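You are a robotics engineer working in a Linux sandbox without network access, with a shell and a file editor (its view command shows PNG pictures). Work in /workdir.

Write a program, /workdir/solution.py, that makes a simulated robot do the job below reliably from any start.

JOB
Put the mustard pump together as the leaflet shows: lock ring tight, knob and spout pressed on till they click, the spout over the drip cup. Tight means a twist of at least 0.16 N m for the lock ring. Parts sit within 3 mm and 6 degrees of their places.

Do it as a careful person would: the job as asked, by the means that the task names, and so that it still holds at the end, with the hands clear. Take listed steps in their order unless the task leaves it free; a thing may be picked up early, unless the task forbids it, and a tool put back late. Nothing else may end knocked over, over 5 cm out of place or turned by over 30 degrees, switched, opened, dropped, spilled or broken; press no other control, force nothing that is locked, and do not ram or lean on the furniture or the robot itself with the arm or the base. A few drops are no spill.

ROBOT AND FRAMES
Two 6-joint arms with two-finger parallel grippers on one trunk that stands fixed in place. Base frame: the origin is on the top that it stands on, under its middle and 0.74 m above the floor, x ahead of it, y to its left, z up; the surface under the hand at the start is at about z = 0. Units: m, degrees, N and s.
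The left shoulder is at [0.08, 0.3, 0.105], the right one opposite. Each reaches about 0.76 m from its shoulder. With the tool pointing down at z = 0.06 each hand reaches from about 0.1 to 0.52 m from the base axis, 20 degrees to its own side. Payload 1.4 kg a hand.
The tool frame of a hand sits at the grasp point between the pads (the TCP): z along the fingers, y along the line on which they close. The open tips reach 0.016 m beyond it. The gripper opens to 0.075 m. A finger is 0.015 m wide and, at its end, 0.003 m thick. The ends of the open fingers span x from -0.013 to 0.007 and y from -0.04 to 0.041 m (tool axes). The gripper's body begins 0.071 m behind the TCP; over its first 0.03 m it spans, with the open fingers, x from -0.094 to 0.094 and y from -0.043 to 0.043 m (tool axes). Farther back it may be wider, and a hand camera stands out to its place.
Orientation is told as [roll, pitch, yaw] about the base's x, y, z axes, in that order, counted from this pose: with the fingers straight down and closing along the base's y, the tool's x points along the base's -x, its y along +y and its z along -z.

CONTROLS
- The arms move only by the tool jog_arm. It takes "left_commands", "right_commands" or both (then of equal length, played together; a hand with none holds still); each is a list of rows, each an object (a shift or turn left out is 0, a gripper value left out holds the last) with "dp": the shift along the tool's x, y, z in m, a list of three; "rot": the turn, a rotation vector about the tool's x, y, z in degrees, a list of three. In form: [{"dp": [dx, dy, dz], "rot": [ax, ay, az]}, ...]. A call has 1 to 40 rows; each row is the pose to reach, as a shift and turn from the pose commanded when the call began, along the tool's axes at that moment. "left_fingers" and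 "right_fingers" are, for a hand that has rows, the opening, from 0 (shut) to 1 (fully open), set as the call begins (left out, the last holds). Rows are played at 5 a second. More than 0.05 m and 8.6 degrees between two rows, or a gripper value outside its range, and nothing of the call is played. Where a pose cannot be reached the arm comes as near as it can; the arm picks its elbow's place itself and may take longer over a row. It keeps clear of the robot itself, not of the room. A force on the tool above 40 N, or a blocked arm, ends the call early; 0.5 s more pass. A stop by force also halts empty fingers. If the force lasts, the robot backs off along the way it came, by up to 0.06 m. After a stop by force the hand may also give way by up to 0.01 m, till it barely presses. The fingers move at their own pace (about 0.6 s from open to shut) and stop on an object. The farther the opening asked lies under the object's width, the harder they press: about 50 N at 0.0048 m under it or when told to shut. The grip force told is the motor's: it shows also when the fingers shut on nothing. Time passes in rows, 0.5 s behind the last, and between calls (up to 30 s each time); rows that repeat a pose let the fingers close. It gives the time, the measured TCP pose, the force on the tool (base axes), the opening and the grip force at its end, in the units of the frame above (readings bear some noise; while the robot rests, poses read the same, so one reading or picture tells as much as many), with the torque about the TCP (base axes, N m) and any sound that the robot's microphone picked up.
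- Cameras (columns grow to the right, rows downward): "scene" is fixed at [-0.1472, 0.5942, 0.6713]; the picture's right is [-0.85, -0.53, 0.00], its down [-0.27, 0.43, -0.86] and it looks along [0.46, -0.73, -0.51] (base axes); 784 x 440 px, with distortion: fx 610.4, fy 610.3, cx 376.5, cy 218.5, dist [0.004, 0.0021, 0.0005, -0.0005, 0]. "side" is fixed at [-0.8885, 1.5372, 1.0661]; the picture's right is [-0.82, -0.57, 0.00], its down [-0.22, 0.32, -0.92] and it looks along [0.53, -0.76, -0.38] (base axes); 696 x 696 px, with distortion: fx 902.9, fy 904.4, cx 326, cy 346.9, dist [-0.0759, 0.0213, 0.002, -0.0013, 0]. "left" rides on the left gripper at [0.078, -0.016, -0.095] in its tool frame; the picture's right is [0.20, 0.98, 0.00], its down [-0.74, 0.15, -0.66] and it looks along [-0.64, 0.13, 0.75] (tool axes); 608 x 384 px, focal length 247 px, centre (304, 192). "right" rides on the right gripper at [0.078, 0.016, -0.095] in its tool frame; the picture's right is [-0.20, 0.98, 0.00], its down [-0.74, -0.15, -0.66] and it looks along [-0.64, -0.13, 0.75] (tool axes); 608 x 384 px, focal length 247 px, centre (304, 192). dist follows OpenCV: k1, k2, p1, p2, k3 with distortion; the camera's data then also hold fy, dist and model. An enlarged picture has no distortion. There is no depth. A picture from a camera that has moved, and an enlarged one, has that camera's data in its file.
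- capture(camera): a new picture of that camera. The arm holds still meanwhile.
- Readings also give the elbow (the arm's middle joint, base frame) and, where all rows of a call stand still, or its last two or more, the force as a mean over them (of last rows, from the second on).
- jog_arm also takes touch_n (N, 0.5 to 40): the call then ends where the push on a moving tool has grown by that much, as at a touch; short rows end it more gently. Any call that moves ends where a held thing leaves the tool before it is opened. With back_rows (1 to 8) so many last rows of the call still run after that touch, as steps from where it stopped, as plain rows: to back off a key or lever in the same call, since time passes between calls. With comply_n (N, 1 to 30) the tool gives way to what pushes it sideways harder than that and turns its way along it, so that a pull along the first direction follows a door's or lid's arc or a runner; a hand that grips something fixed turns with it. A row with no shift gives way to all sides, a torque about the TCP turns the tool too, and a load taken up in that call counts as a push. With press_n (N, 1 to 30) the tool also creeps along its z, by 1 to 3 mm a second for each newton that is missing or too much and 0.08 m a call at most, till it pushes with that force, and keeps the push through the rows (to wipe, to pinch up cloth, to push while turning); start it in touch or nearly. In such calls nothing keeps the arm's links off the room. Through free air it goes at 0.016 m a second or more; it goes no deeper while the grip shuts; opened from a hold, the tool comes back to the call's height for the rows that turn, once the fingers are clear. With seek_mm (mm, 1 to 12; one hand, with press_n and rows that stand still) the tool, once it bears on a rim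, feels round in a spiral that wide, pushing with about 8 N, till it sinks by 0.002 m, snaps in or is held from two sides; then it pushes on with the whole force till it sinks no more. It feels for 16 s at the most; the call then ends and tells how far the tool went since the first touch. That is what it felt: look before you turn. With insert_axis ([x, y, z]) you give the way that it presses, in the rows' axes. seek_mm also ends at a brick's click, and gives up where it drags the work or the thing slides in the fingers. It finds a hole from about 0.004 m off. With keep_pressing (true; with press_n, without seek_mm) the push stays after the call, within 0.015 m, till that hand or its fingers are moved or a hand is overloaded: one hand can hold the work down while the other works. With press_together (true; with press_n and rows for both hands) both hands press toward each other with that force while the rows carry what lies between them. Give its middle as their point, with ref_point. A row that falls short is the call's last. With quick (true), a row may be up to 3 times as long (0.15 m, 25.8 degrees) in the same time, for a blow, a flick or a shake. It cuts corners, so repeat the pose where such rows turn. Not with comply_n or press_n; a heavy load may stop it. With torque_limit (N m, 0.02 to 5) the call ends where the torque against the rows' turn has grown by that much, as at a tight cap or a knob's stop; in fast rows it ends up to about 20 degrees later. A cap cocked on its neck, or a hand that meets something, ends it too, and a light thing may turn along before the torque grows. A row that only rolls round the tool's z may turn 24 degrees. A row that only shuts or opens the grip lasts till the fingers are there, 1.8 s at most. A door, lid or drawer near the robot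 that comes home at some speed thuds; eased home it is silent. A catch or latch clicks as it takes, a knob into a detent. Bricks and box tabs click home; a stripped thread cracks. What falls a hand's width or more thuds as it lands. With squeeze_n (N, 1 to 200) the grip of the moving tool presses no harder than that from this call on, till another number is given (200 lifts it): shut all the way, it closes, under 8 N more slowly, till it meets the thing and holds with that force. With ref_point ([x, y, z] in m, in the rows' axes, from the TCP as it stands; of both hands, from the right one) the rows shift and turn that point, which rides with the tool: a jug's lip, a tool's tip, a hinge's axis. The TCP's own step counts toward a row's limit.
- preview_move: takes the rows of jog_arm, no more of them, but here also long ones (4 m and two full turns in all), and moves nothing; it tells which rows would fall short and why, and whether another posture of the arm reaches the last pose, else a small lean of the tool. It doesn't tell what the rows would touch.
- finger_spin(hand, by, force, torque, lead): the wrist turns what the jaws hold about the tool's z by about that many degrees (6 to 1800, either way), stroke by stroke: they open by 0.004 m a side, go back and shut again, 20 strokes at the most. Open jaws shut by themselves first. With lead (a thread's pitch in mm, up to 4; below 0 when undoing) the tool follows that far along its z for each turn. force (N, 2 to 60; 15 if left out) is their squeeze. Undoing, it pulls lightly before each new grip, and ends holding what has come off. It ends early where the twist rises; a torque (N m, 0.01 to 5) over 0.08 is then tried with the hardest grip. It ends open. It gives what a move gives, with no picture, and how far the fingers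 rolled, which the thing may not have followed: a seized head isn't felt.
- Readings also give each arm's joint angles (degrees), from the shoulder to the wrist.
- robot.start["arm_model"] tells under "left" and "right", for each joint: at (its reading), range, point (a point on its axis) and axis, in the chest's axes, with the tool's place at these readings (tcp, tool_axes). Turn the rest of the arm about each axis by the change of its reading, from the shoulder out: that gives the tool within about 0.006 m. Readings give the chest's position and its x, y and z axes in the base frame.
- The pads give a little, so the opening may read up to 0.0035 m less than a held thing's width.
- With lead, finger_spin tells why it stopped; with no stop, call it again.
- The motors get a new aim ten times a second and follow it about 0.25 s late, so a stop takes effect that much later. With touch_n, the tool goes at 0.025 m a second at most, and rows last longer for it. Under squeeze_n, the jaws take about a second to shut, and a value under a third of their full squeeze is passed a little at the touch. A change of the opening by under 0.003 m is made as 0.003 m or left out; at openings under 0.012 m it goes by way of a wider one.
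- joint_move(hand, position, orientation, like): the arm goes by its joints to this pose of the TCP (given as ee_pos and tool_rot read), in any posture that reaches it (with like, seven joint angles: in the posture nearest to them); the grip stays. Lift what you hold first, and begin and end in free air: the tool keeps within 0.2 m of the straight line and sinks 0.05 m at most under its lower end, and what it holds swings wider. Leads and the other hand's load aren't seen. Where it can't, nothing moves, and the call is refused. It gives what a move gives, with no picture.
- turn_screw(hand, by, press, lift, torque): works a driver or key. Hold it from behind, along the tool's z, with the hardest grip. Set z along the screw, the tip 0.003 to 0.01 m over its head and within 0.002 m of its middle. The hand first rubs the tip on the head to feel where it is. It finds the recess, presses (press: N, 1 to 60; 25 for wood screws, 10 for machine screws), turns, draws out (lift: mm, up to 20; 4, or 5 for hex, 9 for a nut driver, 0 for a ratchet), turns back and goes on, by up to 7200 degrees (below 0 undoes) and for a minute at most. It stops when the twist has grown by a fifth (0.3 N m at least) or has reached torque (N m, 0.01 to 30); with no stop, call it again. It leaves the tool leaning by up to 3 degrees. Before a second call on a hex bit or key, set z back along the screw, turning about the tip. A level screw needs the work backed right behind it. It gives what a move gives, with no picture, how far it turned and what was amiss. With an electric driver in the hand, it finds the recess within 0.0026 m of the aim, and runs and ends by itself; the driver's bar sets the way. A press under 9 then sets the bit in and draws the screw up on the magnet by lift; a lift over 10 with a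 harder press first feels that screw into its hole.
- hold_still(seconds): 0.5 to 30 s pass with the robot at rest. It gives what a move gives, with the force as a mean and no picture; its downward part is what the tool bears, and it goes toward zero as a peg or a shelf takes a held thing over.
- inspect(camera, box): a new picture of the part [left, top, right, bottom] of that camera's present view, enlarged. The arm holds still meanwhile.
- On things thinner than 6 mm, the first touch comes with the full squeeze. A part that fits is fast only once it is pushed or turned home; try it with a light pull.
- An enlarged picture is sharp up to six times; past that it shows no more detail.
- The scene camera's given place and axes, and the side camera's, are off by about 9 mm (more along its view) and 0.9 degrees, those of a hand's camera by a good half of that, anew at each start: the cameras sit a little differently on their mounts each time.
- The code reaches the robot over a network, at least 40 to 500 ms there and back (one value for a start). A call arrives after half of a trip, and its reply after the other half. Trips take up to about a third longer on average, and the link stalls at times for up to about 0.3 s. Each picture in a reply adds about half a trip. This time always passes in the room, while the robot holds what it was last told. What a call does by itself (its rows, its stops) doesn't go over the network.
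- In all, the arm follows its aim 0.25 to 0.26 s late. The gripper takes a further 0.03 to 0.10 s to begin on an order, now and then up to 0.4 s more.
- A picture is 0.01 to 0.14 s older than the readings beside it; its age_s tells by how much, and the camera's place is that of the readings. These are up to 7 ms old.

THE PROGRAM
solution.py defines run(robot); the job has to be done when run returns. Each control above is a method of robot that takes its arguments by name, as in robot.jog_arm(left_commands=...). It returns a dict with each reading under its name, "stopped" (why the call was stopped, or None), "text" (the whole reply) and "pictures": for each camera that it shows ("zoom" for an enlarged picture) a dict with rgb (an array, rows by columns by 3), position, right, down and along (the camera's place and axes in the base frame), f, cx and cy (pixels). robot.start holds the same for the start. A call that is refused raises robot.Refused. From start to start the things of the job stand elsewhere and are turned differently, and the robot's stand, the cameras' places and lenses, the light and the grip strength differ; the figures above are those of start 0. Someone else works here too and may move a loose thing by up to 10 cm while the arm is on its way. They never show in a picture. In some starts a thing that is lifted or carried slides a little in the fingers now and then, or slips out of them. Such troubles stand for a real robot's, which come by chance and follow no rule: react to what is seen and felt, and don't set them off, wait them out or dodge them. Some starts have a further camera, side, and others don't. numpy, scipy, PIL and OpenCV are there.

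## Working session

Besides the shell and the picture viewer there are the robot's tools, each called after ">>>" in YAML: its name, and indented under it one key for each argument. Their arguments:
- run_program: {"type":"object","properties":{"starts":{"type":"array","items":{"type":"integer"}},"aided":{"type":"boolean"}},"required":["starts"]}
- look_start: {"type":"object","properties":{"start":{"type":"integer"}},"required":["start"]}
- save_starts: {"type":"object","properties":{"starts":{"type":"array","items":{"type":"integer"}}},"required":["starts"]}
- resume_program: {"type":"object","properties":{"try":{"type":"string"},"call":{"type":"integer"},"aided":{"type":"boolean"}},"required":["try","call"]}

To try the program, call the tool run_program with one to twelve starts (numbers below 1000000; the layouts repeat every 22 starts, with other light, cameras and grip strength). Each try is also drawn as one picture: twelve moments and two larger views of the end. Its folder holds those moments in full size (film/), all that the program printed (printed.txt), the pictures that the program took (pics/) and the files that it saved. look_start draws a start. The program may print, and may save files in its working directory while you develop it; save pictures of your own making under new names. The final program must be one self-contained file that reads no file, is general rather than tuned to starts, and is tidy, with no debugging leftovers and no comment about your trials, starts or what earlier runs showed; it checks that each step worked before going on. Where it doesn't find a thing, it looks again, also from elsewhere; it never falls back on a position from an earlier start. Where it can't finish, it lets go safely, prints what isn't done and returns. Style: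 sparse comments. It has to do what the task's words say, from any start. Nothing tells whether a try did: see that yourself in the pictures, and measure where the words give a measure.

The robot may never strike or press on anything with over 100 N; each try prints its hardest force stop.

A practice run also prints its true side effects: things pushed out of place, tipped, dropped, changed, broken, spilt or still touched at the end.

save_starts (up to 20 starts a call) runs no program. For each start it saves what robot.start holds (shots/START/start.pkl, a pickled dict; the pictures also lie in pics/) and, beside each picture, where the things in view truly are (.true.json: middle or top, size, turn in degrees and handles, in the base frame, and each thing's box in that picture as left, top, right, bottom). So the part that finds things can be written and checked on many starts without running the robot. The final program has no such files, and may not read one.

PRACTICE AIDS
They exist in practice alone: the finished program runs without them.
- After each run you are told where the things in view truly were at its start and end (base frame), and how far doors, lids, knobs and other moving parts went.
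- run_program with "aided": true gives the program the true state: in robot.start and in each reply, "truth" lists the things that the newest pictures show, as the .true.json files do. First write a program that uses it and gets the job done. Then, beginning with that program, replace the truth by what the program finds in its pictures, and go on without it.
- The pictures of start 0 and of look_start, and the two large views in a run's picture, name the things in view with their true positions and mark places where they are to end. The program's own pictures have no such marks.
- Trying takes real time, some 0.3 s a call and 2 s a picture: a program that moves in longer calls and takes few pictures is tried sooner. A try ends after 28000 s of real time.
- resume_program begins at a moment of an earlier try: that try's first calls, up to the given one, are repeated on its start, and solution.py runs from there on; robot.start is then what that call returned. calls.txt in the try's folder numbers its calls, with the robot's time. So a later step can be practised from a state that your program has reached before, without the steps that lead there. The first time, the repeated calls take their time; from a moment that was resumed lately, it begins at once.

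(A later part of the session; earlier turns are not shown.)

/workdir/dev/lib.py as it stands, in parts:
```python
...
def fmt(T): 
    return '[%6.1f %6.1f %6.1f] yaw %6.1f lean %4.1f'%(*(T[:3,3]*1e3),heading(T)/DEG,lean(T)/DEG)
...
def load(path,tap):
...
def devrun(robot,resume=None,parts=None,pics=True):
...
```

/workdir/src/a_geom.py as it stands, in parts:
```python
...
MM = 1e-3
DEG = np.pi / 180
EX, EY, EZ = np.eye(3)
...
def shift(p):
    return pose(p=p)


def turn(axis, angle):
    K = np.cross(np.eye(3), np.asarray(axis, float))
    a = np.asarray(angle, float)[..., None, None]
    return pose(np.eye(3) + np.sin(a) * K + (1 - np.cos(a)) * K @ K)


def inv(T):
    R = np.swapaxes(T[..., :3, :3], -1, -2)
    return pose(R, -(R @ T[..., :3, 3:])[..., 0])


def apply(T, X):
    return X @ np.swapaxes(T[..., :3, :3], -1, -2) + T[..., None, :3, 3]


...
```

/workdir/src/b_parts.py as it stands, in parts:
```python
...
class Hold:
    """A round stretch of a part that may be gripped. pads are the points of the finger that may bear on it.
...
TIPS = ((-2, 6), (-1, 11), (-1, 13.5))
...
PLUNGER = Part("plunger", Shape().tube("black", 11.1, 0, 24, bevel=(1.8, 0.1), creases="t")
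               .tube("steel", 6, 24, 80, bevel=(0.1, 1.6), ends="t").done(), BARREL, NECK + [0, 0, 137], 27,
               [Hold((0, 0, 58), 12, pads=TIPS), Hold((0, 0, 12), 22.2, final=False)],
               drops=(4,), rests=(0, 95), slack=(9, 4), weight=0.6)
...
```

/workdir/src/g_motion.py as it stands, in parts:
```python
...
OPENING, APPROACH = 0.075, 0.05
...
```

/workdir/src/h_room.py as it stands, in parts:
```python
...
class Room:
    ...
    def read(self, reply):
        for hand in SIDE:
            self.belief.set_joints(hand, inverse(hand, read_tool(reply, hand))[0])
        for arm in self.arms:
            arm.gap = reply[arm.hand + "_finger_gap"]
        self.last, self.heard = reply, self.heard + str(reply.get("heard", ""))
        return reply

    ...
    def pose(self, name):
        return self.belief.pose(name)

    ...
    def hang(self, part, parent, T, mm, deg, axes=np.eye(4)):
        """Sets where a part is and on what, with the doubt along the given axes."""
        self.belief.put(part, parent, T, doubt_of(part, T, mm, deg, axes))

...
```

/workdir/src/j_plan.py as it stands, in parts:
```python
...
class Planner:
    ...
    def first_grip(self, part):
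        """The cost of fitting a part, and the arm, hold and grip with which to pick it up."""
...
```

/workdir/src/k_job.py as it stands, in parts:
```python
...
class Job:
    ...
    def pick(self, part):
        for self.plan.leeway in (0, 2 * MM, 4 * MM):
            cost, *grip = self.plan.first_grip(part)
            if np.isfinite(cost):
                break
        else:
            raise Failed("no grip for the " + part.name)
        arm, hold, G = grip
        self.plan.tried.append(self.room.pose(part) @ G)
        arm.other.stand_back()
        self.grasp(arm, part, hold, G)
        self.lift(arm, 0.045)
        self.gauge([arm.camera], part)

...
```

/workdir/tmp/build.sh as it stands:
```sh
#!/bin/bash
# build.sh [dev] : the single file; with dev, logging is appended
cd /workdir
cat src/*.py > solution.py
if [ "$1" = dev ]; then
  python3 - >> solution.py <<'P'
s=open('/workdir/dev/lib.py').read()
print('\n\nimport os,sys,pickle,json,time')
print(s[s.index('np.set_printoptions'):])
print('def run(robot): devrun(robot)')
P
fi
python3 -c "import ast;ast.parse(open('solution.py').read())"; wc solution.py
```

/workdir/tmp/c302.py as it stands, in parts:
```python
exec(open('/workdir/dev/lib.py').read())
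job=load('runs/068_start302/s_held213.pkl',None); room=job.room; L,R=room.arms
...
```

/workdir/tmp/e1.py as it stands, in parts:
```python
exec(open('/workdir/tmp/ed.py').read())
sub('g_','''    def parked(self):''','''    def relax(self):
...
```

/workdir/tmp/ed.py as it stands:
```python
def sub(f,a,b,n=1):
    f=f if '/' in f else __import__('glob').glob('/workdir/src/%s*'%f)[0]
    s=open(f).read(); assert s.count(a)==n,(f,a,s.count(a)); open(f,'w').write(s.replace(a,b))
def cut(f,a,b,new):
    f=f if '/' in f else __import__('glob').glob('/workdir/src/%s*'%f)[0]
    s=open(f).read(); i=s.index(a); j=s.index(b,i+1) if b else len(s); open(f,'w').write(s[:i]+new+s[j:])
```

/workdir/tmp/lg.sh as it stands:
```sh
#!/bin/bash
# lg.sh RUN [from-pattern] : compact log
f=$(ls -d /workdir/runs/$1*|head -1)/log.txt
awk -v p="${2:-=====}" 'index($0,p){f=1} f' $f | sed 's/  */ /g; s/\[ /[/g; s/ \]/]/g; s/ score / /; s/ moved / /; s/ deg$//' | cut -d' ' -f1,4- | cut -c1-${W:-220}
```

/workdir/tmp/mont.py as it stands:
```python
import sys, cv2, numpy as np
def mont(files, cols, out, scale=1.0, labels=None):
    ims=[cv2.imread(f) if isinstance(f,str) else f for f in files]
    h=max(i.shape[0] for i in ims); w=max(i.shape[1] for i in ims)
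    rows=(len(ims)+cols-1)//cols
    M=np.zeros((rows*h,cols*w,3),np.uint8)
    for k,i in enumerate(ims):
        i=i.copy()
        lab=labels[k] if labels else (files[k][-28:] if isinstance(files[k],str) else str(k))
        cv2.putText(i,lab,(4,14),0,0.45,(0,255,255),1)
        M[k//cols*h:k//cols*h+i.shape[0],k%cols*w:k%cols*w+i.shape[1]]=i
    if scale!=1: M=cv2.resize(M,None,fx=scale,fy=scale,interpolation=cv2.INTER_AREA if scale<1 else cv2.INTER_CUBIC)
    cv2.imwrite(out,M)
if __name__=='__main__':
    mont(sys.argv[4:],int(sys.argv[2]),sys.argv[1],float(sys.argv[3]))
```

```bash
cd /workdir; W=190 tmp/lg.sh 070_start314 | awk '/===== plunger/,/DONE plunger/' | cut -c1-200 | grep -v "^#[0-9]* obs" | head -90; ls runs/070_start314/*.pkl
```

```text
#275 ===== plunger
#276 travel l [-40 15 65 60 90 0] [-0.96 -1.18 -5.68]
#276 GRASP plunger right 0 tilt 45 [532.5 -11.9 5.3] yaw 95.4 lean 45.2
#277 travel r [34 35 75 31 109 25] [0.05 0.97 2.54]
#280 TROUBLE Failed the plunger is not where it was None
#284 travel l [24 9 65 64 71 67] [1.04 1.33 -4.03]
#286 travel l [11 3 90 63 54 70] [1.52 -2.46 -2.74]
#288 travel l [13 17 51 72 50 75] [-1.48 3.37 4.01]
#290 travel l [-40 15 65 60 90 0] [1.9 -1.01 -3.51]
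#292 travel r [-2 15 70 73 64 106] [0.41 -0.45 -5.8]
#294 travel r [-15 25 74 42 47 102] [-2.82 0.35 3.89]
#296 travel r [31 17 71 48 67 43] [1.5 1. -3.83]
#298 travel r [-40 15 65 60 90 0] [1.11 -0.57 7.64]
#300 travel r [-3 25 79 35 31 55] [-0.18 -0.81 -0.01]
#303 travel r [20 27 55 78 82 83] [-1.23 -0.67 -2.93]
#306 travel r [-4 30 70 68 45 111] [-0.08 2.5 1.31]
#308 CLOSER plunger True
#308 FOUND [('nger', [539, -74, 9], 95)]
#308 TROUBLE Failed no grip for the plunger None
#311 TROUBLE Failed no grip for the plunger None
#314 TROUBLE Failed no grip for the plunger None
#317 TROUBLE Failed no grip for the plunger None
#320 TROUBLE Failed no grip for the plunger None
#323 TROUBLE Failed no grip for the plunger None
#326 TROUBLE Failed no grip for the plunger None
#329 TROUBLE Failed no grip for the plunger None
#332 TROUBLE Failed no grip for the plunger None
#335 TROUBLE Failed no grip for the plunger None
#338 TROUBLE Failed no grip for the plunger None
#341 TROUBLE Failed no grip for the plunger None
#344 TROUBLE Failed no grip for the plunger None
#347 TROUBLE Failed no grip for the plunger None
#350 TROUBLE Failed no grip for the plunger None
#353 GRASP plunger right 1 tilt 21 [534.2 -38.7 14.4] yaw 2.7 lean 95.7
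#354 travel r [13 56 40 80 69 105] [2.9 0.17 7.2]
#359 settle r [-1.31 -1.8 -0.28] off [0.1 0.4 0.2 0.1 -0.1 0.2]
#362 settle r [0.56 -1.81 5.19] off [0.3 0.6 0.7 -0.6 -0.2 0.2] dq [-0.1 -0.2 -0.4 0.5 0. -0.] q [15. 57. 48. 70. 67. 107.] [-7.6, -2.5, 1.5]
#365 settle r [1.19 -0.91 5.28] off [0.5 1. 0.7 -0.7 0.5 0.2] dq [-0.3 -0.3 0.2 -0.1 -0.7 0.] q [15. 57. 49. 69. 66. 107.] [2.6, -1.6, 4.7]
#368 settle r [1.88 -1.2 4.73] off [0.9 1.3 0.8 -0.6 1.3 0.3] dq [-0.3 -0.1 -0.1 0. -0.6 -0.1] q [15. 57. 49. 69. 66. 107.] [-5.6, -3.1, 5.0]
#370 grip r 20.8 52.0
#371 glide r z 73.2 [-5.24 3.08 -13.38] F [-5.0, -1.2, -0.7] T [-0.03, 0.02, 0.05]
#372 SAVED s_held372
#372 ONWARD hand_over 6.5
#374 travel r [42 -35 157 -18 73 -13] [-1.95 0.48 -9.56]
#376 GRASP plunger left 0 tilt 57 [280.3 -29.4 127.4] yaw 153.4 lean 11.8
#377 travel l [35 2 91 64 34 -81] [1.39 1.23 -5.45]
#380 settle l [1.38 -0.42 -1.08] off [0. -0.3 -0.3 0.2 -0.5 0.1]
#383 settle l [0.22 -0.3 1.63] off [0.1 -0.3 -0.1 0.1 -0.2 0.1]
#386 settle l [0.48 -0.22 0.81] off [0.1 -0.2 0. 0.2 -0.2 0.2]
#388 grip l 10.8 51.8
#390 grip r 32.8 0.0
#391 glide r z 151.2 [-0.27 0.96 -3.09] F [-0.7, -1.0, 0.4] T [0.0, 0.01, 0.04]
#392 SLIP [0.45 2.47 2.39] 0.76/89 0.89/87 ev 115
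#392 ONWARD place 2.3
#393 travel l [56 20 68 26 93 1] [-1.25 1.56 1.42]
#395 travel r [-22 5 105 78 20 67] [2.63 0.26 -6.34]
#401 settle l [-0.7 0.15 2.1] off [0.1 -0.4 -0.2 0.2 -0.1 0.1]
#403 lower aside 0.4 h 33.1 end 4.0
#404 glide l z 230.1 [0.56 -0.44 -1.19] F [2.5, -2.9, 0.9] T [0.08, 0.02, 0.0]
#405 glide l z 214.1 [0.93 -0.48 -0.79] F [1.2, -0.9, -1.1] T [-0.03, -0.01, -0.02]
#405 lowered True aside 1.1 h 3.2
#407 grip l 22.8 0.1
#408 glide l z 235.7 [-0.05 -0.3 0.56] F [2.0, -0.9, 0.5] T [-0.01, -0.02, 0.0]
#411 SITS True aside 1.1 h 0.9
#411 SITS True aside 1.1 h 0.9
#411 DONE plunger [18.8 0.5 137.9] yaw 0.0 lean 0.5 None
runs/070_start314/s_ball.pkl
runs/070_start314/s_barrel.pkl
runs/070_start314/s_dripcup.pkl
runs/070_start314/s_found.pkl
runs/070_start314/s_held141.pkl
runs/070_start314/s_held171.pkl
runs/070_start314/s_held227.pkl
runs/070_start314/s_held256.pkl
runs/070_start314/s_held372.pkl
runs/070_start314/s_held424.pkl
runs/070_start314/s_held549.pkl
runs/070_start314/s_held57.pkl
runs/070_start314/s_held589.pkl
runs/070_start314/s_held95.pkl
runs/070_start314/s_knob.pkl
runs/070_start314/s_lid.pkl
runs/070_start314/s_lockring.pkl
runs/070_start314/s_plunger.pkl
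runs/070_start314/s_spout.pkl
runs/070_start314/s_spring.pkl
```

```bash
cd /workdir; W=190 tmp/lg.sh 070_start313 | awk '/===== drip/,/DONE drip/' | cut -c1-200 | head -70
```

```text
#43 ===== drip cup
#43 GRASP drip cup right 0 tilt 7 [316.8 -360.5 12.7] yaw 95.3 lean 0.4
#44 travel r [-13 16 94 75 88 1] [-0.44 -0.47 1.34]
#49 obs r:well 0.91/74 2.2 | r:board 0.85/86 2.2 | r:well 0.88/74 0.1 | s:well 0.76/457 1.1 | r:p cup 0.87/181 0.5 | s:p cup 0.87/152 1.4
#49 settle r [-0.49 0. 0.7] off [0.1 0.1 -0.3 0. -0. -0.1]
#51 obs r:p cup 0.87/182 1.1
#51 settle r [-0.49 -0.4 0.26] off [0.1 0.1 -0.2 -0. -0.1 -0.1]
#53 obs r:p cup 0.84/182 1.2
#53 grip r 40.3 17.2
#54 glide r z 92.5 [1.04 -0.53 -0.75] F [2.8, 0.4, -0.5] T [-0.05, 0.03, 0.01]
#55 obs r:p cup 0.77/151 0.3
#55 SAVED s_held55
#55 ONWARD place 1.3
#57 travel r [53 -26 133 69 96 -96] [0.28 0.84 0.72]
#58 travel l [16 -7 117 65 36 -80] [0.07 0.91 0.29]
#63 obs r:well 0.40!/184 4.6 | l:well 0.74/91 2.0 | s:well 0.79/106 0.8 | r:p cup 0.78/151 0.1
#63 settle r [-0.24 -0.24 -0.06] off [-0. -0. -0.2 -0. -0.1 -0.1]
#65 obs r:well 0.41!/106 4.2 | l:well 0.77/75 1.4 | r:p cup 0.49/151 0.1
#65 lower aside 0.5 h 12.0 end 0.0
#66 glide r z 58.5 [0.69 -0.43 9.7] F [-2.9, 2.3, 8.8] T [-0.03, 0.08, 0.0]
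#68 glide r z 55.5 [4.87 -0.07 12.26] F [-1.0, 0.3, 9.1] T [-0.02, 0.11, -0.05]
#70 glide r z 50.8 [6.86 -0.29 14.97] F [-1.6, 0.3, 12.1] T [-0.11, 0.14, 0.0]
#72 glide r z 50.8 [8.07 -0. 14.5] F [-2.4, -1.5, 9.8] T [-0.22, 0.13, -0.03]
#73 lowered False aside 10.7 h 5.9
#73 TROUBLE Failed the drip cup does not go in None
#76 glide r z 77.4 [-0.89 -1.23 -1.54] F [0.0, -1.1, -1.3] T [0.04, 0.02, 0.06]
#76 ONWARD place 2.8
#77 travel r [53 -26 133 69 96 -95] [0.03 -1.99 -0.96]
#78 travel l [89 -18 139 13 116 -27] [-0.29 0.2 -0.9]
#81 obs r:well 0.35!/168 3.8 | l:well 0.61/272 7.5 | s:well 0.78/102 0.2
#81 SLIP [-1.52 0.95 2.49] 0.75/150 0.83/151 ev 110
#83 obs r:p cup 0.77/151 0.2 | l:p cup 0.76/79 4.4
#83 settle r [-0.13 0.03 0.23] off [0. -0.2 -0.1 -0.1 -0. -0.1]
#88 obs r:well 0.55/126 3.0 | l:well 0.60/219 0.2 | r:p cup 0.74/151 0.2 | l:p cup 0.97/84 1.3
#88 settle r [-0.67 0.34 -0.23] off [0.2 -0.1 -0.1 0. 0. 0.1]
#90 obs r:well 0.50/151 0.8 | l:well 0.65/214 0.1 | r:p cup 0.77/151 0.4 | l:p cup 0.98/84 0.6
#90 lower aside 0.6 h 11.9 end 0.0
#91 glide r z 56.1 [-0.52 -0.09 0.62] F [-1.2, -1.3, 1.4] T [0.05, 0.08, 0.03]
#92 glide r z 53.1 [-0.44 -0.19 3.61] F [0.0, 0.1, 5.5] T [0.02, 0.22, 0.05]
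#92 lowered True aside 0.5 h -0.4
#94 grip r 53.4 0.1
#95 glide r z 106.3 [-1.51 -0.47 -2.08] F [-1.9, -1.3, -2.1] T [0.02, 0.01, -0.02]
#98 obs r:well 0.67/182 0.2 | l:well 0.59/188 0.4 | s:well 0.81/76 0.2 | r:p cup 0.84/166 0.8 | l:p cup 0.97/138 0.3
#98 SITS True aside 0.8 h 0.0
#98 SITS True aside 0.8 h 0.0
#98 DONE drip cup [-104.6 -0.4 12.0] yaw -100.0 lean 0.4 None
```

View /workdir/runs/070_start314/film.png

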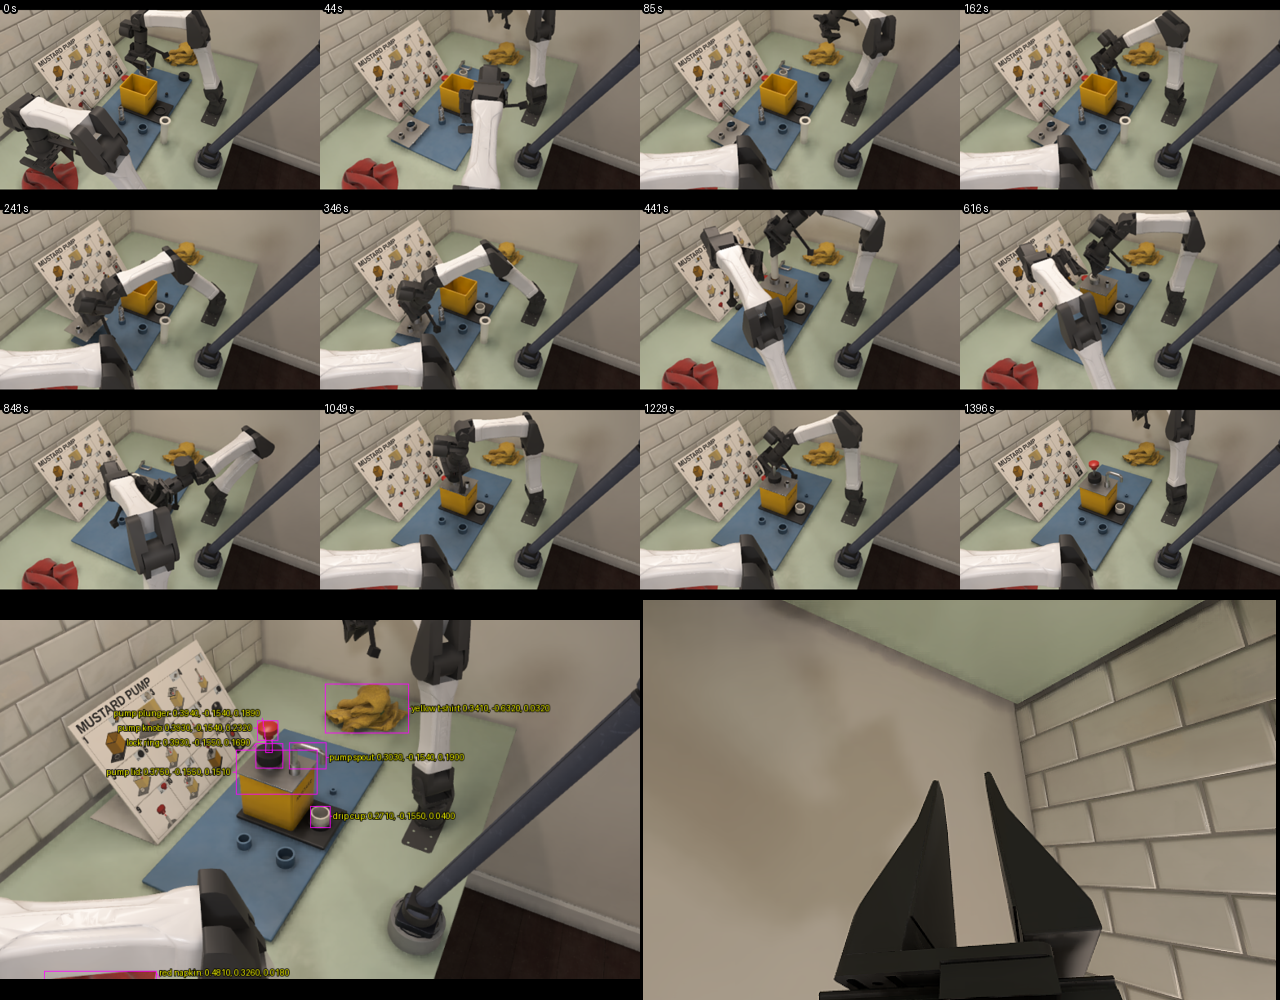

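```bash
cd /workdir; cat src/b_parts.py; ls runs/070_start314/o3[0-6]*nger* runs/070_start314/o27*  runs/070_start314/o28* 2>/dev/null | head -50; W=190 tmp/lg.sh 070_start314 | sed -n '/^#308 FOUND/,/^#353/p' | grep obs | head -5
```

```text
# ---------------------------------------------------------------- the things

STUFFS = ["white", "black", "red", "yellow", "blue", "steel", "other"]
NECK, SOCKET = np.array([18, 0, 0]), np.array([-42, 0, 0])
PITCH, THREAD = 7.63 * MM, 3 * MM
BALL_STAND, SPRING_HOLDER, SPOUT_HOLDER = (-85, -115, 0), (15, 125, 0), (45, -170, 0)


def with_holders(s):
    for at, r, bore, top in (((-85, 125, 0), 19.8, 15.4, 37), (SPRING_HOLDER, 15.5, 11.3, 34), (BALL_STAND, 8, 0, 23.8),
                             (SPOUT_HOLDER, 11, 6.7, 27.7), ((95, -120, 0), 15.7, 11.5, 22)):
        s.tube("blue", r, 12, top, bore, at, creases="tT")
    return s.done()


def make_well():
    s = Shape().box("yellow", (-65, -55, 12), (65, 55, 130), bevel=3.5, upright=9, step=4)
    for x, y in ((1, 0), (0, 1), (-1, 0), (0, -1)):
        lip = [62.5 * x, 52.5 * y, 127.5] + np.outer(np.linspace(-1, 1, 22), [52 * y, 42 * x, 0])
        s.wire("yellow", lip, 2.5, unit(np.array([-x, -y, 1.0])), 45 * DEG)
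    s.box("black", (-145, -65, 0), (75, 65, 12), bevel=5.6, step=5)
    return s.tube("black", 26.7, 12, 18, 22, (-105, 0, 0), creases="tT").done()


def make_lid():
    s = Shape().box("steel", (-67, -57, 8), (67, 57, 12), bevel=0.3, step=4)
    s.box("steel", (-59, -49, 0), (59, 49, 8), edges=False)
    s.tube("steel", 22, 12, 34, 17, NECK, creases="t")
    return s.tube("steel", 11.7, 12, 31, 8.8, SOCKET, creases="t").done()


def make_spring():
    a = np.linspace(-1.4, 11.7, 290)
    z = np.interp(a, [-1.4, -0.4, 0, 10.7, 11.7], [1, 2, 4.7, 86.6, 88.7])
    s = Shape(opaque=False).wire("steel", np.c_[9.6 * np.cos(2 * np.pi * a), 9.6 * np.sin(2 * np.pi * a), z], 0.9)
    return s.tube("steel", 10.5, 0, 90, ends="", sides=False).done()


def make_knob():
    s = Shape().tube("red", 11, 0, 13, 6.3, ends="b", creases="bB").tube("red", 21, 16, 26, ends="")
    for r, z0, z1 in ((13, 13, 16), (16.6, 26, 28.5), (12.4, 26, 31)):
        s.tube("red", r, z0, z1, ends="", sides=False)
    s.ridge("red", 20.9, 16.1, -73, 0, True).ridge("red", 20.9, 25.9, 0, 59, True)
    return s.ridge("red", 16.8, 28.4, 54, 64).ridge("red", 12.6, 30.9, 59, 90).done()


def make_spout():
    s = Shape().tube("steel", 6.4, 0, 15, bevel=(1.5, 0.1), ends="b").tube("steel", 11, 15, 20, creases="tb")
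    bends = np.array([(0, 0, 20), (0, 0, 56), (-3.5, 0, 66), (-14, 0, 70.3), (-50, 0, 70.3), (-59.5, 0, 66.5),
                      (-63, 0, 57), (-63, 0, 43.5)])
    for a, b in zip(bends, bends[1:]):
        s.tube("steel", 6.4, 0, length(b - a), at=a, axis=b - a, ends="t" * bool(b[2] < 50), creases="t")
    return s.done()


def slab(lo, hi):
    return Shape().box("other", lo, hi, edges=False).done()


BOARD = with_holders(Shape().box("blue", (-150, -300, 0), (150, 300, 12), bevel=5.4, upright=5, step=2))
BOARD_HOLDERS, WELL = with_holders(Shape()), make_well()
CARD = Shape().box("white", (0, -210, 0), (3, 210, 300), step=6).done()
LEAFLET, LEAFLET_ANYWHERE = slab((-1, -213, -3), (150, 213, 303)), slab((-15, -270, -3), (150, 270, 320))
LEAFLET_AT = shift([0.186, 0, 0.003]) @ turn(EY, 30 * DEG)
WALL = slab((385, -1500, 0), (900, 1500, 1500))
TABLE = slab((-500, -1500, -100), (1200, 1500, 0))
UNSEARCHED = slab((70, -1000, 0), (700, 1000, 145))
OUTSKIRTS = [slab((-200, -1000, 0), (400, -490, 115)), slab((-200, 430, 0), (400, 1000, 55))]


class Hold:
    """A round stretch of a part that may be gripped. pads are the points of the finger that may bear on it.

    play is how much wider the fingers open, and final whether the part may be set in by this hold."""

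    def __init__(self, centre, width, price=0.0, axis=EZ, pads=((-2, 6), (-1, 11)), play=16, final=True):
        self.frame = shift(np.array(centre) * MM) @ swing(EZ, unit(np.array(axis, float)))
        self.width, self.price, self.final = width * MM, price, final
        self.pads = np.insert(pads, 1, 0, axis=1) * MM
        self.open, self.loose = np.minimum([width + play, width + min(play, 11)], 75) * MM


class Part:
    """A loose part, modelled as it sits in the pump, with z up from its lower end.

    seat is its place in the well's frame, where base takes it; entry is how far above that the two first meet.
    drops are the heights above the seat at which it may be let go, and rests the tilts at which it may be put down.
    slack is how far aside and how high it may seem when it is in: less than if it had caught on a rim."""

    def __init__(self, name, shape, base, seat, entry, holds, drops=(0,), rests=(0,), slack=(4.5, 4), squeeze=200,
                 weight=0.2, round=True):
        self.name, self.shape, self.base, self.seat = name, shape, base, shift(np.array(seat) * MM)
        self.entry, self.holds, self.drops, self.rests = entry * MM, holds, np.array(drops) * MM, rests
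        self.slack, self.squeeze, self.weight, self.round = np.array(slack) * MM, squeeze, weight, round
        self.balls = np.pad(shape.skin(70), ((0, 0), (0, 1)))


TIPS = ((-2, 6), (-1, 11), (-1, 13.5))
CUP = Part("drip cup", Shape().tube("white", 21, 1.2, 31.8, 17.2, creases="tT").done(), "well", (-105, 0, 12), 6,
           [Hold((0, 0, 24), 42), Hold((0, 0, 8), 42, 1)], squeeze=20)
LID = Part("lid", make_lid(), "well", (0, 0, 122), 8, [Hold(NECK + [0, 0, 27], 44)], weight=3.0, round=False)
BARREL = Part("barrel", Shape().tube("white", 15, 0, 5, bevel=(1.5, 0.1), ends="b").tube("white", 15, 5, 120, 13.7, ends="")
              .tube("white", 21, 120, 128, 13.7, creases="t").done(), LID, NECK + [0, 0, 36], 120,
              [Hold((0, 0, 124), 42), Hold((0, 0, 100), 30, 0.5), Hold((0, 0, 45), 30, 1)],
              drops=(4, 8, 12, 32, 38, 46), rests=(0, 87), slack=(12, 8))
BALL = Part("ball", Shape().ball("black", 7, (0, 0, 7)).done(), BARREL, NECK + [0, 0, 42], 122,
            [Hold((0, 0, 7), 14, pads=[(-1, 13)])], drops=(124, 127), slack=(12, 4), squeeze=20)
SPRING = Part("spring", make_spring(), BARREL, NECK + [0, 0, 47], 117,
              [Hold((0, 0, 62), 21), Hold((0, 0, 28), 21, 1), Hold((0, 0, 78), 21, 2.5), Hold((0, 0, 12), 21, 2, final=False)],
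              drops=(55, 63, 71, 79, 105), rests=(90,), slack=(12, 4), squeeze=20)
PLUNGER = Part("plunger", Shape().tube("black", 11.1, 0, 24, bevel=(1.8, 0.1), creases="t")
               .tube("steel", 6, 24, 80, bevel=(0.1, 1.6), ends="t").done(), BARREL, NECK + [0, 0, 137], 27,
               [Hold((0, 0, 58), 12, pads=TIPS), Hold((0, 0, 12), 22.2, final=False)],
               drops=(4,), rests=(0, 95), slack=(9, 4), weight=0.6)
RING = Part("lock ring", Shape().tube("black", 28, 0, 18, 22.4, creases="bB", ends="b")
            .tube("black", 28, 18, 23, 6.4, creases="tT", ends="t").done(), PLUNGER, NECK + [0, 0, 146], 71,
            [Hold((0, 0, 15), 56), Hold((0, 0, 6), 56, 1, final=False)], drops=(9,), slack=(4.5, 14))
KNOB = Part("knob", make_knob(), PLUNGER, NECK + [0, 0, 205], 12,
            [Hold((0, 0, 21), 42), Hold((0, 0, 6), 22, 0.5, final=False)], rests=(0, 65))
SPOUT = Part("spout", make_spout(), LID, SOCKET + [0, 0, 139], 14,
             [Hold((0, 0, 44), 12.8, pads=TIPS), Hold((0, 0, 33), 12.8, 0.6, pads=TIPS[1:], play=11),
              Hold((-24, 0, 70.3), 12.8, 0.6, EX, TIPS[1:], 12, False), Hold((-42, 0, 70.3), 12.8, 0.3, EX, TIPS[1:], 12, False),
              Hold((-63, 0, 50), 12.8, 0.8, EZ, TIPS[1:], 12, False), Hold((0, 0, 7), 12.8, 0.8, EZ, TIPS[1:], 12, False)],
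             rests=(95, -95), round=False)
PARTS = [CUP, LID, BARREL, BALL, SPRING, PLUNGER, RING, KNOB, SPOUT]
SNAPS, HIDDEN = (KNOB, SPOUT), (BALL, SPRING)
runs/070_start314/o275_r_barrel.jpg
runs/070_start314/o275_r_lid.jpg
runs/070_start314/o275_r_spring.jpg
runs/070_start314/o279_s_barrel.jpg
runs/070_start314/o279_s_lid.jpg
runs/070_start314/o280_r_plunger.jpg
runs/070_start314/o283_r_plunger.jpg
runs/070_start314/o311_r_plunger.jpg
runs/070_start314/o314_r_plunger.jpg
runs/070_start314/o317_r_plunger.jpg
runs/070_start314/o320_r_plunger.jpg
runs/070_start314/o323_r_plunger.jpg
runs/070_start314/o326_r_plunger.jpg
runs/070_start314/o329_r_plunger.jpg
runs/070_start314/o332_r_plunger.jpg
runs/070_start314/o335_r_plunger.jpg
runs/070_start314/o338_r_plunger.jpg
runs/070_start314/o341_r_plunger.jpg
runs/070_start314/o344_r_plunger.jpg
runs/070_start314/o347_r_plunger.jpg
runs/070_start314/o350_r_plunger.jpg
runs/070_start314/o353_r_plunger.jpg
runs/070_start314/o357_r_plunger.jpg
runs/070_start314/o358_s_plunger.jpg
runs/070_start314/o360_r_plunger.jpg
runs/070_start314/o363_r_plunger.jpg
runs/070_start314/o366_r_plunger.jpg
runs/070_start314/o369_r_plunger.jpg
#311 obs r:unger 0.74/130 0.8
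#314 obs r:unger 0.74/130 0.9
#317 obs r:unger 0.74/130 0.7
#320 obs r:unger 0.76/130 0.6
#323 obs r:unger 0.72/130 0.5
```

```bash
cd /workdir; python3 tmp/mont.py tmp/m.jpg 3 0.7 runs/070_start314/o280_r_plunger.jpg runs/070_start314/o311_r_plunger.jpg runs/070_start314/o353_r_plunger.jpg runs/070_start314/o357_r_plunger.jpg runs/070_start314/o363_r_plunger.jpg runs/070_start314/o369_r_plunger.jpg; cat > tmp/c314.py <<'E'
exec(open('/workdir/dev/lib.py').read())
job=load('runs/070_start314/s_held372.pkl',None); room=job.room; L,R=room.arms; R.held=None; R.gap=OPENING
B=room.pose('board'); print(fmt(B))
for dx in (0,1,2,3,4,5,6,8,12):
    T=shift([0.5342+dx*1e-3,-0.0387,0])@turn(EZ,2.7*DEG)@turn(EX,95.7*DEG); T[2,3]=0.0144
    if dx==0: print(apply(inv(B)@T,np.array([[0,0,0],[0,0,.024],[0,0,.08]]))*1e3)
    room.hang(PLUNGER,'board',T,1,1)
    out=[]
    for job.plan.leeway in (0,2e-3,4e-3,6e-3,8e-3):
        t=time.time(); c,*g=job.plan.first_grip(PLUNGER); out.append('%.1f %s'%(c,(g[0].hand[0],PLUNGER.holds.index(g[1]),round(float((T@g[2])[2,3]*1e3)),round(np.arccos(-(T@g[2])[2,2])/DEG)) if np.isfinite(c) else ''))
    print(dx,out)
E
python3 tmp/c314.py
```

```text
[ 379.1 -145.9   -0.1] yaw    1.7 lean  0.0
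[[158.29 102.4   14.59]
 [158.69  78.52  12.2 ]
 [159.63  22.81   6.64]]
0 ['inf ', 'inf ', "11.5 ('r', 1, 24, 21)", "4.4 ('r', 0, 15, 17)", "4.2 ('r', 0, 14, 34)"]
1 ['inf ', 'inf ', "11.7 ('r', 1, 24, 21)", "4.4 ('r', 0, 15, 17)", "4.2 ('r', 0, 14, 34)"]
2 ['inf ', 'inf ', "11.9 ('r', 1, 24, 21)", "4.4 ('r', 0, 15, 17)", "4.2 ('r', 0, 14, 34)"]
3 ['inf ', 'inf ', "10.0 ('r', 0, 22, 10)", "4.4 ('r', 0, 15, 17)", "4.2 ('r', 0, 14, 34)"]
4 ['inf ', 'inf ', "5.1 ('r', 0, 20, 11)", "4.3 ('r', 0, 15, 23)", "4.2 ('r', 0, 14, 34)"]
5 ['inf ', 'inf ', "4.7 ('r', 0, 19, 23)", "4.3 ('r', 0, 15, 23)", "4.2 ('r', 0, 14, 34)"]
6 ['inf ', "5.5 ('r', 0, 22, 11)", "4.3 ('r', 0, 15, 23)", "4.2 ('r', 0, 15, 30)", "4.2 ('r', 0, 14, 34)"]
8 ["10.0 ('r', 0, 22, 10)", "4.8 ('r', 0, 19, 17)", "4.2 ('r', 0, 15, 30)", "4.2 ('r', 0, 14, 34)", "4.2 ('r', 0, 14, 34)"]
12 ["5.0 ('r', 0, 21, 23)", "4.7 ('r', 0, 19, 29)", "4.3 ('r', 0, 15, 23)", "4.2 ('r', 0, 14, 34)", "4.2 ('r', 0, 14, 34)"]
```

View /workdir/tmp/m.jpg

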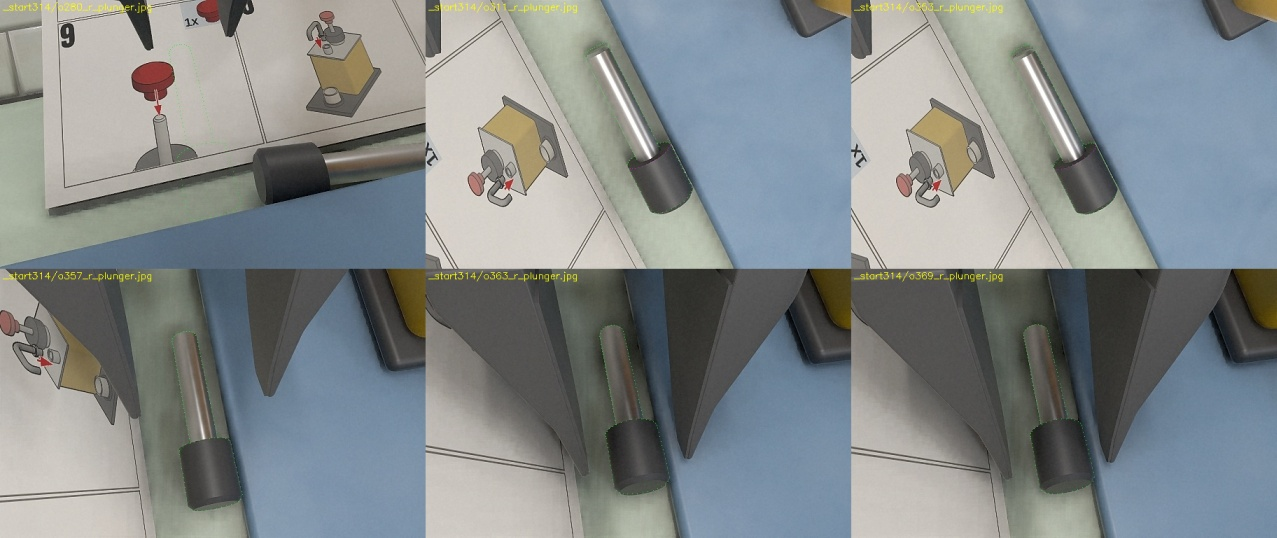

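```bash
cd /workdir; python3 - <<'E'
exec(open('/workdir/tmp/ed.py').read())
sub('b_','''               [Hold((0, 0, 58), 12, pads=TIPS), Hold((0, 0, 12), 22.2, final=False)],
''','''               [Hold((0, 0, 58), 12, pads=TIPS), Hold((0, 0, 12), 22.2, final=False),
                Hold((0, 0, 52), 12, 2, pads=TIPS[1:], play=7)],
''')
sub('k_','for self.plan.leeway in (0, 2 * MM, 4 * MM):','for self.plan.leeway in np.array([0, 2, 4, 5.5, 7]) * MM:')
E
python3 tmp/c314.py
```

```text
[ 379.1 -145.9   -0.1] yaw    1.7 lean  0.0
[[158.29 102.4   14.59]
 [158.69  78.52  12.2 ]
 [159.63  22.81   6.64]]
0 ['inf ', 'inf ', "6.4 ('r', 2, 20, 17)", "4.4 ('r', 0, 15, 17)", "4.2 ('r', 0, 14, 34)"]
1 ['inf ', 'inf ', "6.3 ('r', 2, 20, 23)", "4.4 ('r', 0, 15, 17)", "4.2 ('r', 0, 14, 34)"]
2 ['inf ', "6.8 ('r', 2, 22, 17)", "6.2 ('r', 2, 19, 30)", "4.4 ('r', 0, 15, 17)", "4.2 ('r', 0, 14, 34)"]
3 ['inf ', "6.3 ('r', 2, 20, 23)", "6.2 ('r', 2, 19, 30)", "4.4 ('r', 0, 15, 17)", "4.2 ('r', 0, 14, 34)"]
4 ["7.3 ('r', 2, 23, 11)", "6.2 ('r', 2, 19, 30)", "5.1 ('r', 0, 20, 11)", "4.3 ('r', 0, 15, 23)", "4.2 ('r', 0, 14, 34)"]
5 ["6.4 ('r', 2, 20, 17)", "6.2 ('r', 2, 19, 30)", "4.7 ('r', 0, 19, 23)", "4.3 ('r', 0, 15, 23)", "4.2 ('r', 0, 14, 34)"]
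6 ["6.3 ('r', 2, 20, 17)", "5.5 ('r', 0, 22, 11)", "4.3 ('r', 0, 15, 23)", "4.2 ('r', 0, 15, 30)", "4.2 ('r', 0, 14, 34)"]
8 ["6.0 ('r', 2, 20, 23)", "4.8 ('r', 0, 19, 17)", "4.2 ('r', 0, 15, 30)", "4.2 ('r', 0, 14, 34)", "4.2 ('r', 0, 14, 34)"]
12 ["5.0 ('r', 0, 21, 23)", "4.7 ('r', 0, 19, 29)", "4.3 ('r', 0, 15, 23)", "4.2 ('r', 0, 14, 34)", "4.2 ('r', 0, 14, 34)"]
```

```bash
cd /workdir; tmp/build.sh; cp solution.py tmp/cand_071.py; cat > solution.py <<'E'
exec(open('/workdir/dev/lib.py').read())
def run(robot): devrun(robot,'/workdir/runs/070_start314/s_spring.pkl',[PLUNGER])
E
W=190 tmp/lg.sh 070_start314 | grep -n "SAVED s_spring"
```

```text
  2357  15397 121394 solution.py
220:#275 SAVED s_spring
```

>>> resume_program:
  try: "070_start314"
  call: 275

```text
start 314: the program ran to its end; ended at 965 s after 146 calls; force stops 0; side effects: none; picture: runs/071_start314/film.png
truly, at the start (base frame, m): drip cup middle [0.461, -0.355, 0.028], turned -54.0 degrees; pump lid middle [0.483, 0.078, 0.029], turned 177.0 degrees; pump barrel middle [0.192, -0.028, 0.064], turned -69.0 degrees; valve ball middle [0.29, -0.27, 0.03], turned 90.0 degrees; pump spring middle [0.39, -0.03, 0.057], turned -90.0 degrees; pump plunger middle [0.561, -0.026, 0.034], turned -49.0 degrees; lock ring middle [0.268, -0.441, 0.024], turned -177.0 degrees; pump knob middle [0.523, -0.278, 0.028], turned 2.0 degrees; pump spout middle [0.491, -0.442, 0.019], turned -56.0 degrees; red napkin middle [0.481, 0.326, 0.018], its own corners [[0.499, 0.319, 0.008], [0.533, 0.245, 0.01], [0.459, 0.211, 0.001], [0.379, 0.428, 0.001]], 33% lying open; mustard well middle [0.34, -0.155, 0.077], turned -90.0 degrees; clothes peg middle [0.26, 0.295, 0.006],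 turned -90.0 degrees; blue drying board middle [0.375, -0.155, 0.019], turned -90.0 degrees; blue peg tin middle [0.27, 0.39, 0.015], turned -90.0 degrees; pump leaflet middle [0.661, -0.159, 0.133], turned -89.0 degrees; green fry carton middle [0.37, 0.59, 0.012], turned -90.0 degrees
truly, at the end (base frame, m): drip cup middle [0.271, -0.155, 0.04], turned -45.0 degrees; pump lid middle [0.379, -0.156, 0.155], turned -92.0 degrees; pump barrel middle [0.399, -0.156, 0.118], turned -122.0 degrees; valve ball middle [0.402, -0.156, 0.067], turned -14.0 degrees; pump spring middle [0.398, -0.155, 0.11], turned -86.0 degrees; pump plunger middle [0.393, -0.156, 0.194], turned 160.0 degrees; lock ring middle [0.268, -0.441, 0.024], turned -177.0 degrees; pump knob middle [0.523, -0.278, 0.028], turned 2.0 degrees; pump spout middle [0.491, -0.442, 0.019], turned -58.0 degrees; yellow t-shirt middle [0.341, -0.632, 0.032], its own corners (two of the hem, then the upper outer ends) [[0.345, -0.711, 0.001], [0.337, -0.639, 0.001], [0.439, -0.583, 0.001], [0.264, -0.687, 0.001]], the middle of its top edge [0.363, -0.548, 0.005], 21% lying open; red fry carton middle [0.21, 0.59, 0.012], turned -90.0 degrees; blue peg tin middle [0.27, 0.39, 0.015], turned -90.0 degrees; red napkin middle [0.481, 0.326, 0.018], its own corners [[0.499, 0.319, 0.008], [0.533, 0.245, 0.01], [0.459, 0.211, 0.001], [0.379, 0.428, 0.001]], 33% lying open; clothes peg middle [0.26, 0.295, 0.006], turned -90.0 degrees
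truly, parts that move: pizza box left lid wing turns from 90 (shut) to 0 (open) degrees: 0 at the start, 0 to 0 on the way, 0 at the end; pizza box lid flap turns from 90 (shut) to 0 (open) degrees: 0 at the start, 0 to 0 on the way, 0 at the end; pizza box lid turns from 90 (shut) to 0 (open) degrees: 0 at the start, 0 to 0 on the way, 0 at the end
Trying the plunger again: the plunger is not where it was
Trying the plunger again: the well is not where it was
Trying the plunger again: the well is not where it was
left ['lock ring', 'knob', 'spout']
```

```bash
cd /workdir; W=230 tmp/lg.sh 071_start314 | cut -c1-230 | sed -n '/FOUND/,$p'
```

```text
#309 FOUND [('nger', [539, -74, 8], 95)]
#309 GRASP plunger right 2 tilt 11 [537.6 -33.9 11.9] yaw 2.0 lean 95.1
#310 travel r [17 43 61 67 87 109] [-0.67 1.22 3.57]
#315 obs r:well 0.97/79 1.6 | r:board 0.97/58 1.0 | r:well 0.95/79 0.2 | s:well 0.76/289 0.1 | s:lid 0.19!/293 0.0 | s:arrel 0.16!/104 0.0 | r:unger 0.83/110 1.1 | s:unger 0.79/111 0.4
#315 settle r [1.24 -0.14 2.72] off [-0.1 0.3 -0.2 -0.2 -0.1 -0.1]
#318 obs r:unger 0.85/116 1.4
#318 settle r [2.11 1.14 2.07] off [-0.1 0.3 0.1 -0.1 0. 0.]
#321 obs r:unger 0.92/97 0.8
#321 settle r [2.91 0.94 0.7] off [-0.1 0.2 0.3 0.3 -0. -0.1]
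#324 obs r:unger 0.89/95 0.3
#324 settle r [2.84 0.97 0.3] off [-0.1 0.2 0.3 0.9 0. -0.2]
#326 obs r:unger 0.90/96 0.5
#326 glide r z 18.1 [-0.17 -0.56 2.33] F [0.1, 0.6, 0.6] T [-0.07, -0.01, -0.01]
#327 grip r 10.6 52.5
#328 glide r z 64.8 [-6.37 -2.43 -9.55] F [5.4, 1.8, -0.1] T [-0.05, 0.06, 0.03]
#329 obs r:unger 0.86/68 1.1
#329 SAVED s_held329
#329 ONWARD place 2.4
#330 travel r [25 -36 144 -16 94 1] [-1.59 -1.32 -6.99]
#331 travel l [27 32 68 41 23 48] [2.45 1.35 -4.21]
#334 obs r:lid 0.31!/78 13.8 | r:arrel 0.23!/63 13.2 | l:lid 0.11!/186 5.9 | l:arrel 0.25!/99 4.6 | s:well 1.00!/11 0.1 | s:lid 0.16!/215 0.7 | s:arrel 0.22!/94 1.2
#334 TROUBLE Shifted the well is not where it was None
#337 glide r z 253.9 [0.05 -0.59 -3.91] F [-0.3, 0.2, -3.1] T [0.02, -0.04, 0.02]
#338 travel l [27 25 59 70 73 107] [0.43 -1.05 -8.53]
#340 obs l:well 0.86/121 5.0 | l:board 0.90/219 2.8 | l:well 0.84/119 0.9
#340 travel l [62 10 67 68 85 76] [-0.96 0.64 1.08]
#342 obs l:well 0.70/252 3.5 | l:board 0.81/252 1.6 | l:well 0.65/272 0.3
#342 travel l [44 33 47 60 67 -105] [0.28 1.11 2.14]
#344 obs l:well 0.71/186 1.4 | l:board 0.68/219 0.4 | l:well 0.70/186 0.2
#344 travel l [-40 15 65 60 90 0] [2.45 1.28 2.03]
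#345 obs s:well 0.77/295 0.2 | s:board 0.81/279 0.0 | s:well 0.77/294 0.1
#345 ONWARD place 3.9
#346 travel r [25 -36 144 -17 94 1] [-0.41 -0.69 -1.06]
#347 travel l [48 -11 105 23 77 38] [0.62 2.17 1.96]
#352 obs r:arrel 0.45/41 4.6 | l:well 0.94!/17 1.3 | l:lid 0.19!/275 10.6 | l:arrel 0.22!/127 18.4 | r:unger 0.92/67 0.4 | l:unger 0.80/103 4.2
#352 settle r [-0.08 0.69 -0.16] off [0. -0.1 -0.1 -0.1 0.1 -0.]
#355 obs r:lid 0.51/74 4.3 | r:arrel 0.07!/18 0.1 | l:well 0.81!/14 5.1 | l:lid 0.09!/202 1.1 | l:arrel 0.26!/106 2.9 | r:unger 0.71/46 0.2 | l:unger 0.76/102 3.2
#355 settle r [0.27 0.1 0.27] off [0. -0.1 -0.2 0.1 0.1 -0.]
#360 obs r:lid 0.48/65 5.9 | r:arrel 0.12!/19 0.4 | l:well 0.75!/14 5.0 | l:lid 0.10!/213 1.1 | l:arrel 0.25!/102 1.9 | r:unger 0.84/47 0.2 | l:unger 0.76/100 5.6
#360 settle r [-0.55 0.59 1.68] off [0. 0. -0.3 0.1 0.1 0.1]
#362 obs r:lid 0.32!/68 1.6 | r:arrel 0.37!/42 6.4 | l:well 0.72!/14 5.2 | l:lid 0.18!/197 6.7 | l:arrel 0.36!/96 3.2
#362 TROUBLE Shifted the well is not where it was None
#365 glide r z 243.8 [-0.16 -0.31 -0.44] F [-0.3, 0.4, -0.5] T [0.0, 0.01, 0.01]
#366 travel l [34 20 73 53 48 72] [-0.5 1.57 -0.21]
#368 obs l:well 0.67/271 4.6 | l:board 0.78/166 2.7 | l:well 0.69/271 0.5
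#368 travel l [35 28 57 53 65 104] [0.45 0.71 1.94]
#370 obs l:well 0.70/128 1.6 | l:board 0.83/236 0.8 | l:well 0.71/125 0.1
#370 travel l [54 -4 91 42 58 111] [-0.81 0.29 -3.9]
#372 obs l:well 0.62/232 1.6 | l:board 0.81/170 0.7 | l:well 0.64/246 0.3
#372 travel l [-40 15 65 60 90 0] [1.66 0.02 -0.12]
#373 obs s:well 0.80/285 0.1 | s:board 0.81/280 0.0 | s:well 0.80/286 0.1
#373 ONWARD put_down 7.8
#374 travel r [-5 16 101 73 81 -10] [-1.23 -0.4 1.58]
#379 obs r:well 0.65/184 3.2 | r:board 0.92/68 0.4 | r:well 0.70/189 0.3 | s:well 0.76/279 1.3 | s:lid 0.22!/277 0.2 | s:arrel 0.15!/104 0.1 | r:unger 0.77/66 0.2 | s:unger 0.68/89 0.1
#379 settle r [0.29 -0.62 0.37] off [0.1 0.2 0. -0.2 -0.1 0.]
#380 glide r z 30.1 [-0.28 0.25 3.39] F [-0.9, -0.4, 0.4] T [-0.06, -0.03, 0.05]
#382 grip r 18.6 0.0
#383 glide r z 82.4 [-0.82 1.91 -3.1] F [0.5, 0.6, -0.6] T [0.01, 0.01, 0.01]
#383 GRASP plunger right 0 tilt 5 [270.5 -301.4 24.5] yaw 97.3 lean 95.0
#384 travel r [0 15 98 73 90 -4] [-0.33 0.51 -2.48]
#389 obs r:well 0.69/144 1.6 | r:board 0.80/82 0.5 | r:well 0.71/153 0.2 | s:well 0.77/288 0.1 | s:lid 0.18!/293 0.0 | s:arrel 0.22!/104 0.1 | r:unger 0.77/116 2.7 | s:unger 0.76/118 0.3
#389 settle r [-0.29 0.75 0.57] off [0. -0. -0. -0.1 0. -0.1]
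#391 obs r:unger 0.67/116 1.0
#391 settle r [0.6 -0.04 0.54] off [0. -0. 0.1 -0.2 0. -0.1]
#393 obs r:unger 0.77/114 0.2
#393 glide r z 30.2 [-0.83 -0.53 -1.14] F [-1.5, -0.1, -0.5] T [0.03, -0.02, -0.01]
#394 grip r 10.8 52.2
#395 glide r z 74.2 [-0.76 -0.3 -2.34] F [-2.7, 0.5, -2.2] T [0.01, -0.04, -0.01]
#396 obs r:unger 0.87/76 0.7
#396 SAVED s_held396
#396 ONWARD place 2.9
#397 travel r [26 -35 144 -18 95 1] [-1.33 -1.16 2.23]
#398 travel l [40 26 54 56 53 -25] [0.66 0.35 -2.14]
#404 obs l:well 0.99!/9 1.3 | WIDEN | l:lid 0.70/229 6.0 | l:arrel 0.86/97 0.7 | s:lid 0.19!/52 1.1 | r:unger 0.93/74 0.4 | l:unger 0.74/105 6.7 | s:unger 0.57/25 0.4
#404 settle r [0.2 0.18 -0.49] off [0.1 0.1 0.2 -0.6 0.1 -0.]
#406 obs r:lid 0.65/34 1.1 | r:arrel 0.80!/18 0.4 | l:well 0.74!/10 3.8 | l:lid 0.70/235 1.5 | l:arrel 0.79/85 0.6 | r:unger 0.97/61 0.3 | l:unger 0.76/107 1.5
#406 lower aside 1.0 h 31.0 end 4.0
#407 glide r z 226.3 [-0.03 0.26 0.3] F [-0.1, -1.3, -0.1] T [0.0, 0.08, 0.06]
#408 glide r z 210.6 [0.69 0.02 0.77] F [1.5, -1.1, 0.8] T [-0.06, 0.03, 0.03]
#409 glide r z 210.3 [0.6 0.11 1.08] F [1.3, -0.9, -1.4] T [-0.03, -0.06, 0.03]
#409 lowered True aside 0.9 h 5.1
#411 grip r 22.8 0.0
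#412 glide r z 211.3 [0.11 -0.3 2.82] F [0.2, -0.1, 0.4] T [0.03, -0.02, 0.03]
#415 obs r:lid 0.54/60 4.3 | r:arrel 0.30!/18 0.1 | l:well 0.65!/10 2.2 | l:lid 0.66/233 2.1 | l:arrel 0.90/83 0.4 | s:well 0.99!/10 1.9 | s:lid 0.16!/62 1.6 | r:unger 0.78/57 5.6 | WIDEN | l:unger 0.81/72 6.5 | s:unger 0.49!/10 2
#415 SITS True aside 1.4 h 0.3
#415 SITS True aside 1.4 h 0.3
#415 DONE plunger [17.5 -0.1 137.3] yaw -0.0 lean 0.8 None
#415 SAVED s_plunger
#418 travel l [-40 15 65 60 90 0] [2.73 -1.41 -5.51]
#421 travel r [-40 15 65 60 90 0] [-1.72 1.6 0.19]
#421 END ['lock ring', 'knob', 'spout'] mem 359
```

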